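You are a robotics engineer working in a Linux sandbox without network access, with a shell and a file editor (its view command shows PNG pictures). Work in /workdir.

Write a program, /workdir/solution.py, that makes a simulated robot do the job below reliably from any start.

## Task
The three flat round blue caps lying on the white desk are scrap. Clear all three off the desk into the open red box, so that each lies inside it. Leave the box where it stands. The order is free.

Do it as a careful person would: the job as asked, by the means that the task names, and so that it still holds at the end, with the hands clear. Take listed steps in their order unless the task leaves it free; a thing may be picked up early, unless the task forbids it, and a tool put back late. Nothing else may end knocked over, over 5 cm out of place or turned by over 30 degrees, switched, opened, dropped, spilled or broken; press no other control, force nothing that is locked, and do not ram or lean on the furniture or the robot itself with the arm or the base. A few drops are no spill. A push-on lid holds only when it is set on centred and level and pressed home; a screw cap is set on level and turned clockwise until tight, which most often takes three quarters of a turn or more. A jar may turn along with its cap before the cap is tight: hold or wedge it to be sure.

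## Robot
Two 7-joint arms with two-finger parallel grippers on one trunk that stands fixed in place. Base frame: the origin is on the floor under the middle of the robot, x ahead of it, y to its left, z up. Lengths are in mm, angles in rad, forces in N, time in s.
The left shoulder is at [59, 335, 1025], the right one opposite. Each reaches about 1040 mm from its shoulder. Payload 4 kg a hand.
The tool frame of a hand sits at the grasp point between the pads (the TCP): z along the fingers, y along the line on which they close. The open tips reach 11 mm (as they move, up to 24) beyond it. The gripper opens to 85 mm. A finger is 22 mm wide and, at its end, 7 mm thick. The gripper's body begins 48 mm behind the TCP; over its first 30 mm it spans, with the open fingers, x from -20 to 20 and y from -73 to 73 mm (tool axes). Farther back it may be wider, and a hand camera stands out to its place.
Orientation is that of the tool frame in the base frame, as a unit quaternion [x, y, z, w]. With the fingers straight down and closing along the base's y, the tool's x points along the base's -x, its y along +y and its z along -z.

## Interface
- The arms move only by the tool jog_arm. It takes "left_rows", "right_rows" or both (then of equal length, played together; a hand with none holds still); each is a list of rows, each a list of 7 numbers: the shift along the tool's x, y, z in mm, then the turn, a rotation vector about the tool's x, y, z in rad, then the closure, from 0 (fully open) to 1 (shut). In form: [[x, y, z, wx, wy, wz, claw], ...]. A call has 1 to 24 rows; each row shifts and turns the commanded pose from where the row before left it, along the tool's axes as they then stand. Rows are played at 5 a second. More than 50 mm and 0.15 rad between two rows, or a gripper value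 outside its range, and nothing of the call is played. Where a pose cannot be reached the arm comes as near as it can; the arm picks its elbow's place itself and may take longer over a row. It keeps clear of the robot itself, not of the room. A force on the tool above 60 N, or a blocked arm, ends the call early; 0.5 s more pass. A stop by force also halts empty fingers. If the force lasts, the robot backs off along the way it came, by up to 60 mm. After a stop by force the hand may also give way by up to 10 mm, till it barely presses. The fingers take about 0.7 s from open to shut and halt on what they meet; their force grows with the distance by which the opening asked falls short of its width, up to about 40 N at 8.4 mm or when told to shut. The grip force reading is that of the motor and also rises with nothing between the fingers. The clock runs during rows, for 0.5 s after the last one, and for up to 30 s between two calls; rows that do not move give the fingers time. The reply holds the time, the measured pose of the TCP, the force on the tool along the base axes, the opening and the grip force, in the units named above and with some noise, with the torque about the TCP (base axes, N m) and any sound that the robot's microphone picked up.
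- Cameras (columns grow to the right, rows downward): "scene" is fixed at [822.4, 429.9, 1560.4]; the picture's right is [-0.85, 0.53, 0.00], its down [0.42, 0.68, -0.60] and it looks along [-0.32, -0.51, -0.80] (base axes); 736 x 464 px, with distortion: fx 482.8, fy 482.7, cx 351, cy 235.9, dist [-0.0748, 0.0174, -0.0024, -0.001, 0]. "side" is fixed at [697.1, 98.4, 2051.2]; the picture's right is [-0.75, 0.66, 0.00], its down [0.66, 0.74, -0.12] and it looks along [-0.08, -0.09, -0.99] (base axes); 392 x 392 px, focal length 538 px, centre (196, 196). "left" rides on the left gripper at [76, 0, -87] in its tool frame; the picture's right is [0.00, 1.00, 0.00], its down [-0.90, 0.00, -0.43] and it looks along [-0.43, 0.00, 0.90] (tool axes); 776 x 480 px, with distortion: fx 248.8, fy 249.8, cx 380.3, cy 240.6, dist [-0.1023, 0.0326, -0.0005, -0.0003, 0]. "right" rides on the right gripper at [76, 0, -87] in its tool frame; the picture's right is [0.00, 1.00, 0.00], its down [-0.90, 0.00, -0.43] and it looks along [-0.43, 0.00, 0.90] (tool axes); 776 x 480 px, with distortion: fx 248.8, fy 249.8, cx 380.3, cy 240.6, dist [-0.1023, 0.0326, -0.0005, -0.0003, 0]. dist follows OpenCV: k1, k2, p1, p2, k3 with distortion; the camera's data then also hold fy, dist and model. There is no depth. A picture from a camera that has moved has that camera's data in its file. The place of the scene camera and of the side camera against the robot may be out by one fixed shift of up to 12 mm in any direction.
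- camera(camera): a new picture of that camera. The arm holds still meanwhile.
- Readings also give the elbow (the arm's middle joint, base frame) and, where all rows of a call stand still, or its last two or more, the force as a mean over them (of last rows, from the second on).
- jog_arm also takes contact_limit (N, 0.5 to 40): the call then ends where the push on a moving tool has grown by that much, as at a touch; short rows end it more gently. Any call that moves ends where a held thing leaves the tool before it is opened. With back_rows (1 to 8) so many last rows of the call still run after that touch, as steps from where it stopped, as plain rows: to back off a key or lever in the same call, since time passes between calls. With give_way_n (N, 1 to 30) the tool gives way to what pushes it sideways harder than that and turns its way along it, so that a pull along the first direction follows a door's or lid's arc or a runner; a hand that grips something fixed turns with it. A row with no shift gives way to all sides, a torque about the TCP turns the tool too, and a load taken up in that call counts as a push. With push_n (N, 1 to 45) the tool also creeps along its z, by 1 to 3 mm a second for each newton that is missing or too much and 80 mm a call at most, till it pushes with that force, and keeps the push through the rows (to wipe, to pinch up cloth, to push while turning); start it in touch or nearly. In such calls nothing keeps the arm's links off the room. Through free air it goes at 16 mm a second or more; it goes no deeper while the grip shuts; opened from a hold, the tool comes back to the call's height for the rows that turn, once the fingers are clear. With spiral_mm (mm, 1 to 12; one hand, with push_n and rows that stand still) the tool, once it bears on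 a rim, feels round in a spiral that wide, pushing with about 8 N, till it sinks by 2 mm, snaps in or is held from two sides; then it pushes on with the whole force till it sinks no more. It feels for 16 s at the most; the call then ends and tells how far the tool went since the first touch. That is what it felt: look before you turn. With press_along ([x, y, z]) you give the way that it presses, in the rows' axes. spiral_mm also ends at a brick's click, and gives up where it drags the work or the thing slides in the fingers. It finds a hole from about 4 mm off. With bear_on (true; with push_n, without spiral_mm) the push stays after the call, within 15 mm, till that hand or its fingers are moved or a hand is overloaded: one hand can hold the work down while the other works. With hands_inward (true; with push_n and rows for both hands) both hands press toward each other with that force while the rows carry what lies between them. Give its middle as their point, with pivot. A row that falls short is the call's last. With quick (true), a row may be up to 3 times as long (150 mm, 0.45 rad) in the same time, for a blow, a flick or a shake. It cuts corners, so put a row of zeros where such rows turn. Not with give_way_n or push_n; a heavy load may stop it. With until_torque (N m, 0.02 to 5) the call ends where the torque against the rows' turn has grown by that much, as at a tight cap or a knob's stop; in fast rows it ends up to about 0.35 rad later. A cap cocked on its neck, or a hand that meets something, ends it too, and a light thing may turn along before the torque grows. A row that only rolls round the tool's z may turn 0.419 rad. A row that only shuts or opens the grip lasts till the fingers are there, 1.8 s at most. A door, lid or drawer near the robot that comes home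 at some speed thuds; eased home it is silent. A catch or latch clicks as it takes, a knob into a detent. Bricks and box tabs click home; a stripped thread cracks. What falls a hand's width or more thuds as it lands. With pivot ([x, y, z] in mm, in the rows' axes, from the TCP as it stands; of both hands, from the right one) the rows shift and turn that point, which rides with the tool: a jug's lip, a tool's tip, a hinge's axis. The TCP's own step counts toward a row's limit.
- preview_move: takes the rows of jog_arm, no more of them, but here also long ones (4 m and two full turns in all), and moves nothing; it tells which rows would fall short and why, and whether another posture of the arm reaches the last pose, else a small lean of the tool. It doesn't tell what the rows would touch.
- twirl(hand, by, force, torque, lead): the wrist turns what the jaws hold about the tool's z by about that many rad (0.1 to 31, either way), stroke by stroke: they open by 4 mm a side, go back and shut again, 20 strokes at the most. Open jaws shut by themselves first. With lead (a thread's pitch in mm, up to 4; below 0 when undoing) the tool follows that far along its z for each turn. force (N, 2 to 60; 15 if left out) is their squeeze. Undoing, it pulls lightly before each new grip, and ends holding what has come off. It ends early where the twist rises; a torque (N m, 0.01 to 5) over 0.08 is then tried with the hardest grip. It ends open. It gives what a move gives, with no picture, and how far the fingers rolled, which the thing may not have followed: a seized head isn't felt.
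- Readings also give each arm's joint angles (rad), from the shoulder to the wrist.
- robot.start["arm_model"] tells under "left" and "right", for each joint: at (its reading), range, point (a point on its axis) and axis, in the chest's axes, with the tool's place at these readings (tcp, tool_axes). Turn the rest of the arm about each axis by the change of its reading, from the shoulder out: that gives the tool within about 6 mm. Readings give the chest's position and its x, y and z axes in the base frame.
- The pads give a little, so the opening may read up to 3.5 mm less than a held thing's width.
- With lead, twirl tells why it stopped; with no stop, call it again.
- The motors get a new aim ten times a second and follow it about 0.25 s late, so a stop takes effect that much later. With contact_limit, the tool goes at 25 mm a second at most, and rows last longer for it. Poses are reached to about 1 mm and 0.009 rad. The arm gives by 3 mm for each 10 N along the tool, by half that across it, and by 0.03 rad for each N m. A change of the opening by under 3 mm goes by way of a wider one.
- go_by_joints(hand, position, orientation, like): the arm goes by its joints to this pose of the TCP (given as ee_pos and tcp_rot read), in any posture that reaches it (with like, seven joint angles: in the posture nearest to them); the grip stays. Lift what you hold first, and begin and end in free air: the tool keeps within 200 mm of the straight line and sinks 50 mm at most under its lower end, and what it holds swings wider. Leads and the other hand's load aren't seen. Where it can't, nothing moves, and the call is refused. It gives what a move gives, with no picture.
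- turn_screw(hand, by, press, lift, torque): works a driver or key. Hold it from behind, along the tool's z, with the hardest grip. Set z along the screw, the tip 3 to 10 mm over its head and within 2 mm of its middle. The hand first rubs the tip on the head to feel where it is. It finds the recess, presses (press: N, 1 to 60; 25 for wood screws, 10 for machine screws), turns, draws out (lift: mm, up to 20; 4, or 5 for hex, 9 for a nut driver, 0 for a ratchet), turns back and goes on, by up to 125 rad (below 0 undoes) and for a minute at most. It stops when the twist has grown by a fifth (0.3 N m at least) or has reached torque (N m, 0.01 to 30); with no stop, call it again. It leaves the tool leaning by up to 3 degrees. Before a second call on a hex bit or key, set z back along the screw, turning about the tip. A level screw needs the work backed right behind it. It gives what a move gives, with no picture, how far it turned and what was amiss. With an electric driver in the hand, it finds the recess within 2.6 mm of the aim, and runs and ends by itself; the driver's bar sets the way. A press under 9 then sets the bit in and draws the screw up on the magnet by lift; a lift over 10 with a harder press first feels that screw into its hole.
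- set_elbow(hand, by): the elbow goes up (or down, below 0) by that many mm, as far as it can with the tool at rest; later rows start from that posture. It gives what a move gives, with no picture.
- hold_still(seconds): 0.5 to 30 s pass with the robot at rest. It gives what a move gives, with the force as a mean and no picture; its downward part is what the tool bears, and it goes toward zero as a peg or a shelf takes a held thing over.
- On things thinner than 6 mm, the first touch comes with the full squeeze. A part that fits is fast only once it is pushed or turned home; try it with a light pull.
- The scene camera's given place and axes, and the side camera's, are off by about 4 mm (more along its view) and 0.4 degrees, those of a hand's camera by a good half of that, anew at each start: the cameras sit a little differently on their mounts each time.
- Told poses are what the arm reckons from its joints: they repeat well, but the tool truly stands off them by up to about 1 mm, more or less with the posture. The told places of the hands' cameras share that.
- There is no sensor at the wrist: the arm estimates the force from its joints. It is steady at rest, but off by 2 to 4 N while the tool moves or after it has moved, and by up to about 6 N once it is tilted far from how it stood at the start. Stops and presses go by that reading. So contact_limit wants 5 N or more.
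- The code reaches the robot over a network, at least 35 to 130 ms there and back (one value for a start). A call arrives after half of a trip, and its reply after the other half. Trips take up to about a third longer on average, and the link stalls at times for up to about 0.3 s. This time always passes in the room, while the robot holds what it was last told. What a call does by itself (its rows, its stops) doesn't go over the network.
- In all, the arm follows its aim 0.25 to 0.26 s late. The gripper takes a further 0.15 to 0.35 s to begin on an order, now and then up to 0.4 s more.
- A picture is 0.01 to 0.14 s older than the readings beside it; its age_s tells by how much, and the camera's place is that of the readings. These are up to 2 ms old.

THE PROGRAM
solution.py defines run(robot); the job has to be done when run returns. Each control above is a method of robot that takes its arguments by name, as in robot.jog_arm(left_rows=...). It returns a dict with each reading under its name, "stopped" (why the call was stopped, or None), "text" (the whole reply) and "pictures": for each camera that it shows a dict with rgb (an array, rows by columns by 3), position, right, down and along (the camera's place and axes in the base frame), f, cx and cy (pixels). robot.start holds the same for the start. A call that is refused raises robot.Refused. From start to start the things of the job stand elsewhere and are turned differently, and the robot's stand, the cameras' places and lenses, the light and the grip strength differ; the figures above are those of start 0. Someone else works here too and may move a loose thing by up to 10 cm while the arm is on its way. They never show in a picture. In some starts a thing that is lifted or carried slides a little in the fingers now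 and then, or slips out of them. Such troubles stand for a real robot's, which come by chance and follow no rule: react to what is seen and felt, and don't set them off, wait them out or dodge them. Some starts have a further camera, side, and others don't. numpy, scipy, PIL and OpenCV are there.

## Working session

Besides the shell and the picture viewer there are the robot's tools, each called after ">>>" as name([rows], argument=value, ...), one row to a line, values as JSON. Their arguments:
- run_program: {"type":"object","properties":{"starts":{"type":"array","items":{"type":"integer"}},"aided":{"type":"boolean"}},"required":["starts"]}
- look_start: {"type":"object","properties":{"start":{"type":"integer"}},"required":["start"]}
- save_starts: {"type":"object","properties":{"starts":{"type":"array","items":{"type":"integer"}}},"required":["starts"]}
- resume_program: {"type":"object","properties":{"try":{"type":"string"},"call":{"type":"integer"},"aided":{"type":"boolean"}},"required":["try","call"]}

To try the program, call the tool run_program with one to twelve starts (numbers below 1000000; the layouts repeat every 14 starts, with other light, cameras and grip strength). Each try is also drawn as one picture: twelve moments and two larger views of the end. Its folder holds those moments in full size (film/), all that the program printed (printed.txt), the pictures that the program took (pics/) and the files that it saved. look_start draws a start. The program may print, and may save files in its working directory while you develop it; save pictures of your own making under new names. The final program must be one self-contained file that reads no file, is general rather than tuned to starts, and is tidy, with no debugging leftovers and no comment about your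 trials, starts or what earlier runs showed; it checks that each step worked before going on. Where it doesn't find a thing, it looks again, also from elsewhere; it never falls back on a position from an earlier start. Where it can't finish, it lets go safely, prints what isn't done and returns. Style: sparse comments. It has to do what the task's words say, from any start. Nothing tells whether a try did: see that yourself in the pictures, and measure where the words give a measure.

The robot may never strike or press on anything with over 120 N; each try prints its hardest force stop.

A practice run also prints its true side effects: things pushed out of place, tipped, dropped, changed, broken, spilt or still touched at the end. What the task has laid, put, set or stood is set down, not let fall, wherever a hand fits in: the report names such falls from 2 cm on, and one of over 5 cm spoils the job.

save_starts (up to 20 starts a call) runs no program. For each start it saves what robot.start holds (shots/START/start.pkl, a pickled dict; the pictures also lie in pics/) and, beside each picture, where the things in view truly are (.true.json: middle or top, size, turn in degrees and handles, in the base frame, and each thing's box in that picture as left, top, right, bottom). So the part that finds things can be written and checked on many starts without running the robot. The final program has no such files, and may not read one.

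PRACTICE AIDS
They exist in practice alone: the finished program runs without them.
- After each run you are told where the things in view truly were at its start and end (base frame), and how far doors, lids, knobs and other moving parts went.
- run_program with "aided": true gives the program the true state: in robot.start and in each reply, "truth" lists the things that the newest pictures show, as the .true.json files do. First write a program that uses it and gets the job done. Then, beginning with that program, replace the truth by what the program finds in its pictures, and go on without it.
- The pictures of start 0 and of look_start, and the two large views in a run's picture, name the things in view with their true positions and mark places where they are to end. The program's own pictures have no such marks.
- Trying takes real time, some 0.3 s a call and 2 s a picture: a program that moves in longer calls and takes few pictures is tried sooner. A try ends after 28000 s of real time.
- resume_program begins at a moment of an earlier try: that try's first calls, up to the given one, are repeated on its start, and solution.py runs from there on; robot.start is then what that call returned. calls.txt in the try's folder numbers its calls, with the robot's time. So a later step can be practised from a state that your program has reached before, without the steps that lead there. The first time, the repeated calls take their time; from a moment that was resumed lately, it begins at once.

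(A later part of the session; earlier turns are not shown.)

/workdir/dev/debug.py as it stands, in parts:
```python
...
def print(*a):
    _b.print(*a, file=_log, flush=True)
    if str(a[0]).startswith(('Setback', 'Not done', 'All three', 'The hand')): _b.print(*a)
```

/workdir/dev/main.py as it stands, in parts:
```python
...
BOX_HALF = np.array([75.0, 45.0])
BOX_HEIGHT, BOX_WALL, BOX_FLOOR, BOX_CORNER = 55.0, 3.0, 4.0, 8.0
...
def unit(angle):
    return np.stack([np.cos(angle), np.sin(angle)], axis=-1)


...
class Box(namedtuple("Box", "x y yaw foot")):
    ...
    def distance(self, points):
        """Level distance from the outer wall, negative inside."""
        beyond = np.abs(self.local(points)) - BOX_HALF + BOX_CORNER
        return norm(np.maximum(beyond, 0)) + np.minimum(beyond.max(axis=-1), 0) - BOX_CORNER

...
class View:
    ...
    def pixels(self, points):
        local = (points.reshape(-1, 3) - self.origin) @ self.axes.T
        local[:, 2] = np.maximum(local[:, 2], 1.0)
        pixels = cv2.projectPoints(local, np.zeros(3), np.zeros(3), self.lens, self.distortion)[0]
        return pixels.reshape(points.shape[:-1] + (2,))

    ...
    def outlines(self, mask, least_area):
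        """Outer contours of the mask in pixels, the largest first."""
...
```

```bash
cd /workdir && cat runs/005_start6/pics/010_left.json; echo; cat > dev/common.py <<'E'
import sys,json,glob,os,re,numpy as np,cv2
sys.path.insert(0,'/workdir/dev')
from main import *
def load(png):
    d=json.load(open(png[:-4]+'.json')); d['rgb']=cv2.imread(png)[:,:,::-1].copy(); return d
def truth(start):
    T={}
    for f in glob.glob(f'/workdir/shots/{start%14}/pics/000_*.true.json'):
        for th in json.load(open(f))['things']: T[th['name']]=th
    b=T['reject box']; return Box(b['centre'][0],b['centre'][1],np.radians(b['yaw']),760.0), np.array([t['centre'][:2] for n,t in T.items() if 'cap' in n])
E
cat > dev/ov.py <<'E'
from common import *
ims=[]
for f in sys.argv[1:]:
    p=load(f); v=View(p); im=p['rgb'][:,:,::-1].copy(); m=im.copy(); m[v.red]=(0,255,255)
    ims.append(np.hstack([im,m]))
cv2.imwrite('/workdir/dev/a.png',np.vstack(ims))
E
python3 dev/ov.py runs/005_start6/pics/0{10,32}_left.png
```

```text
{"position": [777.6, 47.3, 1026.9], "right": [-0.3714, -0.9284, -0.0035], "down": [-0.8681, 0.3459, 0.3562], "along": [-0.3295, 0.1353, -0.9344], "f": 248.8, "cx": 380.3, "cy": 240.6, "fy": 249.8, "dist": [-0.1023, 0.0326, -0.0005, -0.0003, 0], "model": "radial", "age_s": 0.033}
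```

View /workdir/dev/a.png

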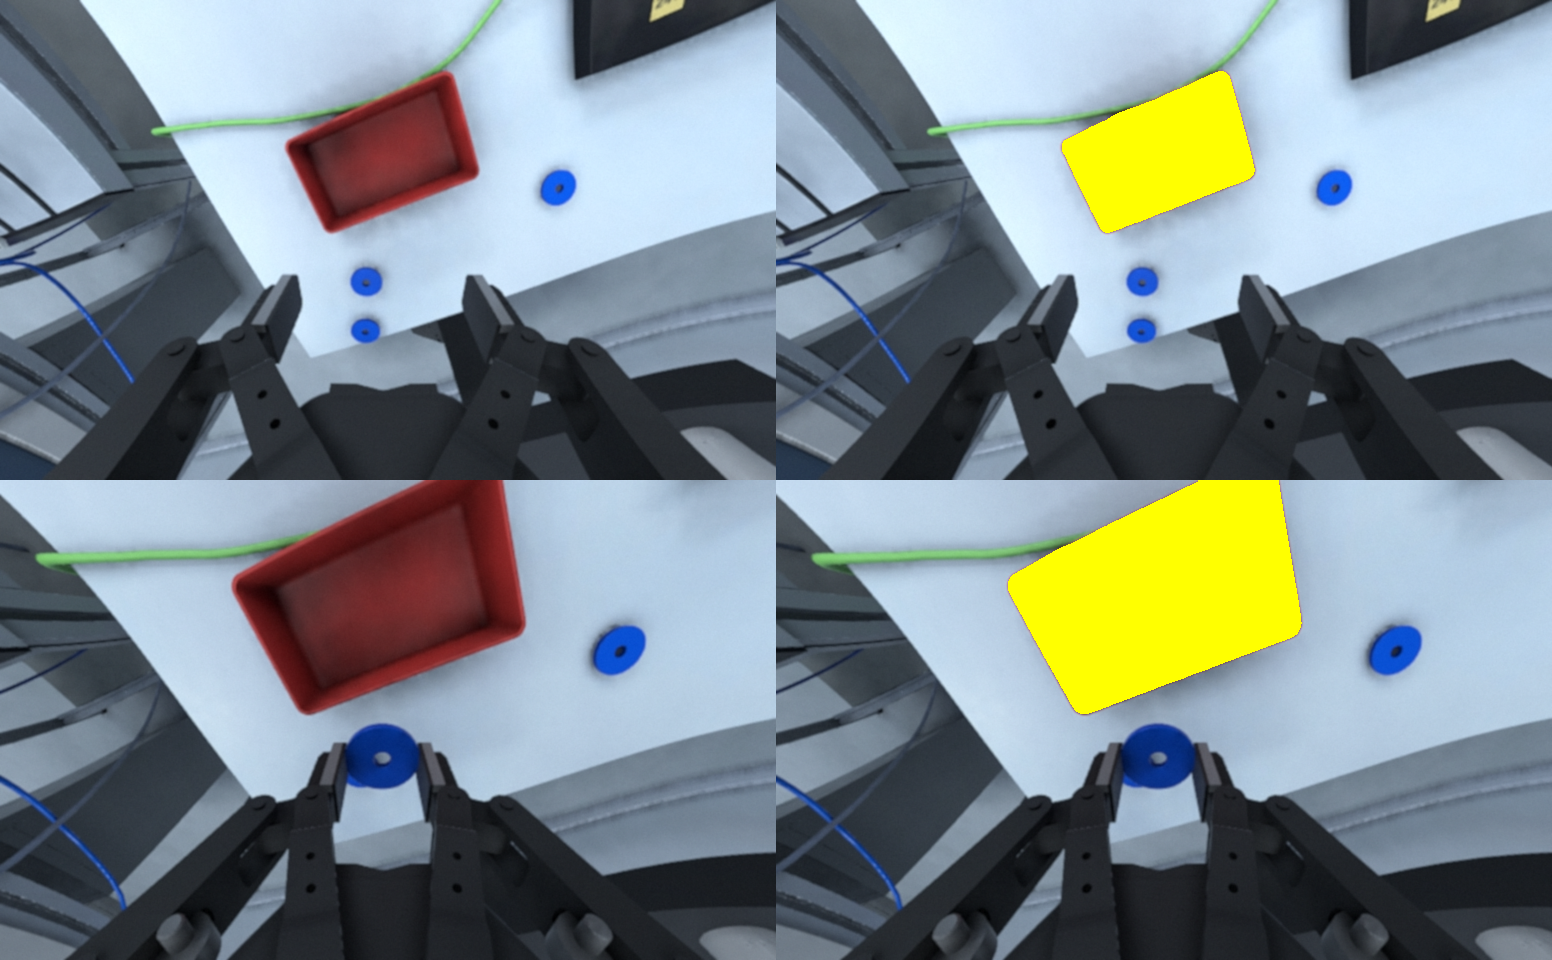

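```bash
cd /workdir && cat > dev/ov2.py <<'E'
from common import *
ims=[]
def rim(box,z,half=BOX_HALF,c=BOX_CORNER):
    pts=[]
    for k,(sx,sy) in enumerate([(1,1),(-1,1),(-1,-1),(1,-1)]):
        for a in np.linspace(0,np.pi/2,6): pts.append(np.array([sx,sy])*(half-c)+c*unit(a+k*np.pi/2))
    pts=np.array(pts)@box.axes+box.middle
    pts=np.vstack([np.linspace(pts[i],pts[(i+1)%24],8) for i in range(24)])
    return np.c_[pts,np.full(len(pts),z)]
for f in sys.argv[1:]:
    st=int(re.search(r'start(\d+)',f).group(1)); tb,_=truth(st)
    p=load(f); v=View(p); S=3
    im=cv2.resize(p['rgb'][:,:,::-1].copy(),None,fx=S,fy=S,interpolation=cv2.INTER_CUBIC)
    o=v.outlines(v.red,150)[0]
    for q in o: cv2.circle(im,tuple(np.rint(q*S+1).astype(int).tolist()),0,(0,255,255),-1)
    cv2.polylines(im,[np.rint(v.pixels(rim(tb,815))*S+1).astype(np.int32)],True,(0,255,0),1)
    x0,y0=np.maximum(o.min(0)*S-20,0).astype(int)
    crop=im[y0:y0+750,x0:x0+950]; pad=np.zeros((750,950,3),np.uint8); pad[:crop.shape[0],:crop.shape[1]]=crop; ims.append(pad)
cv2.imwrite('/workdir/dev/a.png',np.hstack(ims))
E
python3 dev/ov2.py runs/005_start6/pics/0{10,32}_left.png
```

```text
(no output)
```

View /workdir/dev/a.png

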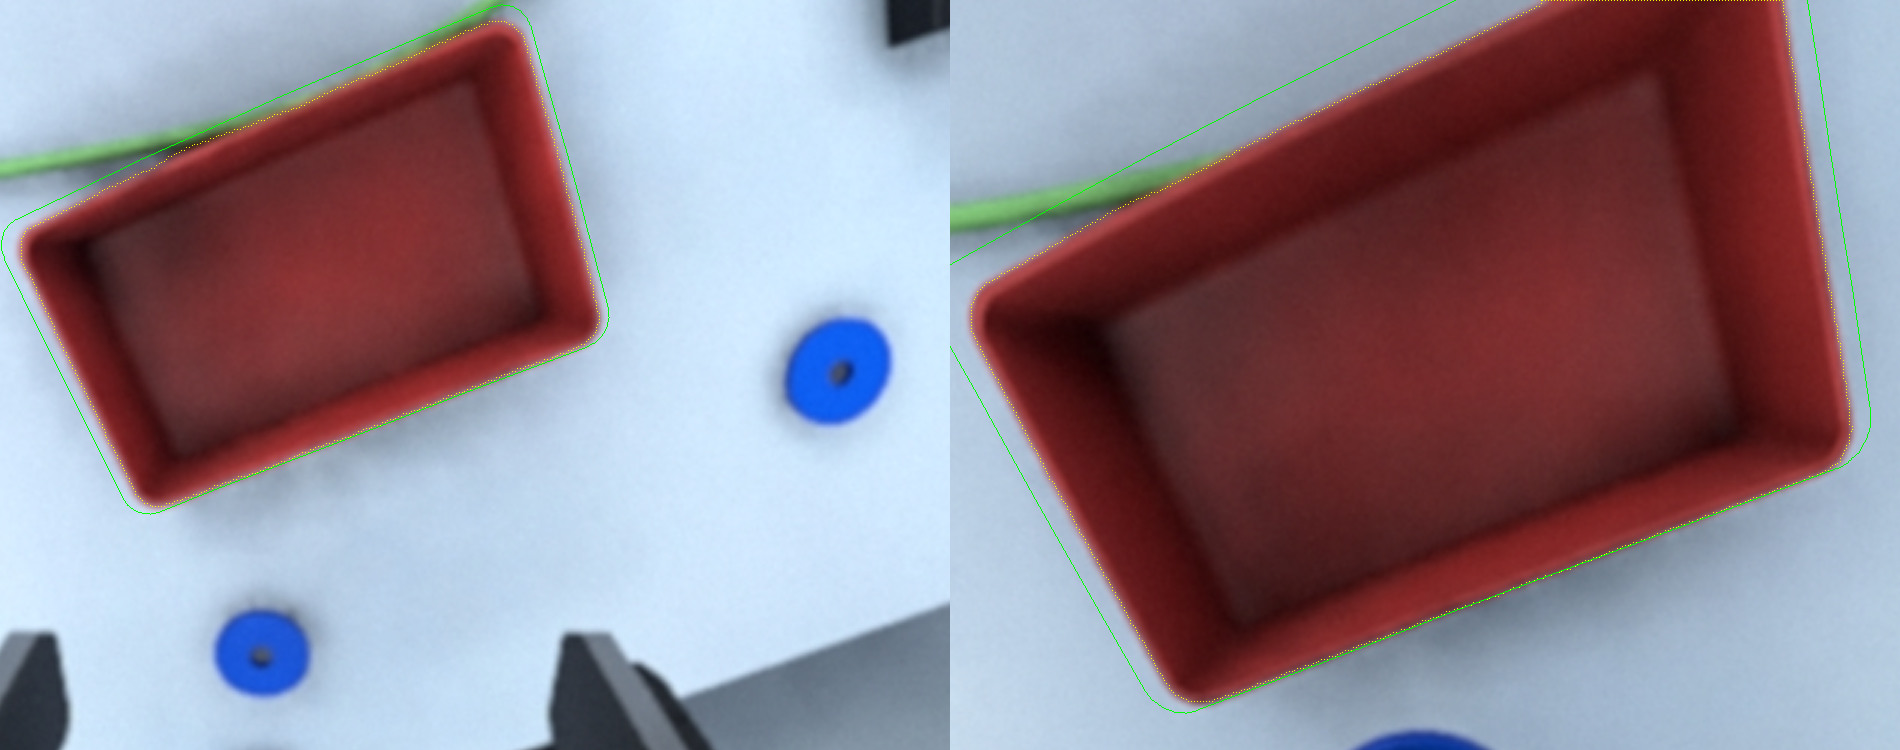

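```bash
cd /workdir && cat > dev/calib.py <<'E'
from common import *
def rays_of(v):
    ol=v.outlines(v.red,1500)
    if not ol: return None
    edge=ol[0]; hull=cv2.convexHull(edge)
    cvx=np.array([cv2.pointPolygonTest(hull,p.tolist(),True)<3 for p in edge])
    inf=((edge>2)&(edge<np.array(v.red.shape[::-1])-3)).all(1)
    e=edge[cvx&inf]
    if len(e)<200: return None
    e=e[::len(e)//120+1]
    flat=cv2.undistortPointsIter(e.reshape(-1,1,2).astype(float),v.lens,v.distortion,None,None,(cv2.TERM_CRITERIA_COUNT,30,0))[:,0]
    return flat
levels=np.linspace(0,55,12)[:,None,None]
for run in sorted(glob.glob('runs/00[345]_start*')):
    st=int(re.search(r'start(\d+)',run).group(1)); tb,_=truth(st)
    for cam in ('left','right'):
        data=[]
        for f in sorted(glob.glob(f'{run}/pics/*_{cam}.png'))[1:25]:
            v=View(load(f)); 
            if v.origin[2]<930: continue
            fl=rays_of(v)
            if fl is not None: data.append((v.origin,v.axes,fl))
        if len(data)<3: continue
        def res(x,prior=True):
            out=[]
            for o,A,fl in data:
                o2=o+x[:3]@A; A2=Rotation.from_rotvec(np.radians(x[3:6])).as_matrix().T@A
                r=np.c_[fl/(1+x[6]/100),np.ones(len(fl))]@A2
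                h=o2[:2]+r[:,:2]/r[:,2:]*(760+levels-o2[2])
                out.append(tb.distance(h).min(0))
            return np.concatenate(out+[x[3:6]])
        x=np.zeros(7)
        for s in (5,0.7): fit=least_squares(res,x,loss='cauchy',f_scale=s); x=fit.x
        x6=np.zeros(6)
        for s in (5,0.7): fit6=least_squares(lambda y:res(np.r_[y,0]),x6,loss='cauchy',f_scale=s); x6=fit6.x
        print(run,cam,len(data),'f',v.lens[0,0],np.round(x,1),round(np.median(abs(fit.fun)),2),'|',np.round(x6,1),round(np.median(abs(fit6.fun)),2))
E
python3 dev/calib.py
```

```text
runs/004_start0 left 15 f 248.8 [-0.6 -0.4  1.1 -0.5 -0.  -0.1  0.2] 0.37 | [-0.6 -0.4  1.4 -0.5 -0.  -0. ] 0.36
runs/004_start1 right 13 f 248.8 [-1.   1.1  1.3 -0.3  0.1  0.   1.5] 0.44 | [-1.2  1.   3.3 -0.4  0.1  0. ] 0.45
runs/005_start2 left 5 f 248.8 [-3.4 -1.7 -3.9 -0.4  1.1  0.4  0.5] 0.32 | [-3.5 -1.8 -3.3 -0.4  1.2  0.4] 0.33
runs/005_start2 right 12 f 248.8 [-1.4  3.2 -2.6  0.2  0.2 -0.4  0.8] 0.4 | [-1.4  3.  -1.6  0.1  0.2 -0.4] 0.38
runs/005_start3 left 4 f 248.8 [ 0.9  0.3 -2.8 -0.1 -0.8  0.2  0.4] 0.37 | [ 0.9  0.1 -2.2 -0.2 -0.8  0.2] 0.37
runs/005_start3 right 14 f 248.8 [-1.   1.3 -0.1 -0.3  0.1  0.1  0.4] 0.35 | [-1.   1.2  0.4 -0.4  0.1  0.1] 0.35
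runs/005_start4 left 17 f 248.8 [-1.4  2.1 -1.   0.6 -0.3 -0.6 -2.4] 0.55 | [-2.3  1.1 -4.3  0.4 -0.  -0.6] 0.61
runs/005_start4 right 18 f 248.8 [ 0.6 -0.1 -3.8  0.  -0.2 -0.3 -0.8] 0.5 | [ 0.9 -0.2 -4.8 -0.  -0.4 -0.4] 0.49
runs/005_start5 left 5 f 248.8 [ 1.4  1.6 -3.4 -0.2 -0.6 -0.2  2.4] 0.44 | [-0.5  1.7 -0.3 -0.2 -0.  -0.1] 0.31
runs/005_start5 right 13 f 248.8 [ 2.6  1.7 -0.3 -0.1 -0.1 -0.4  0.1] 0.26 | [ 2.5  1.7 -0.2 -0.1 -0.1 -0.4] 0.26
runs/005_start6 left 17 f 248.8 [-2.3  2.3 -8.6  0.   0.3 -0.1 -0.2] 0.22 | [-2.3  2.3 -9.   0.   0.2 -0.1] 0.22
runs/005_start6 right 15 f 248.8 [-3.  -0.2  1.4  0.2 -0.1  0.   1.3] 0.51 | [-2.8 -0.5  3.4  0.1 -0.2  0. ] 0.54
runs/005_start7 left 17 f 248.8 [-1.5 -0.6 -3.9  0.3  0.1 -0.1  0. ] 0.31 | [-1.5 -0.6 -3.9  0.3  0.1 -0.1] 0.31
```

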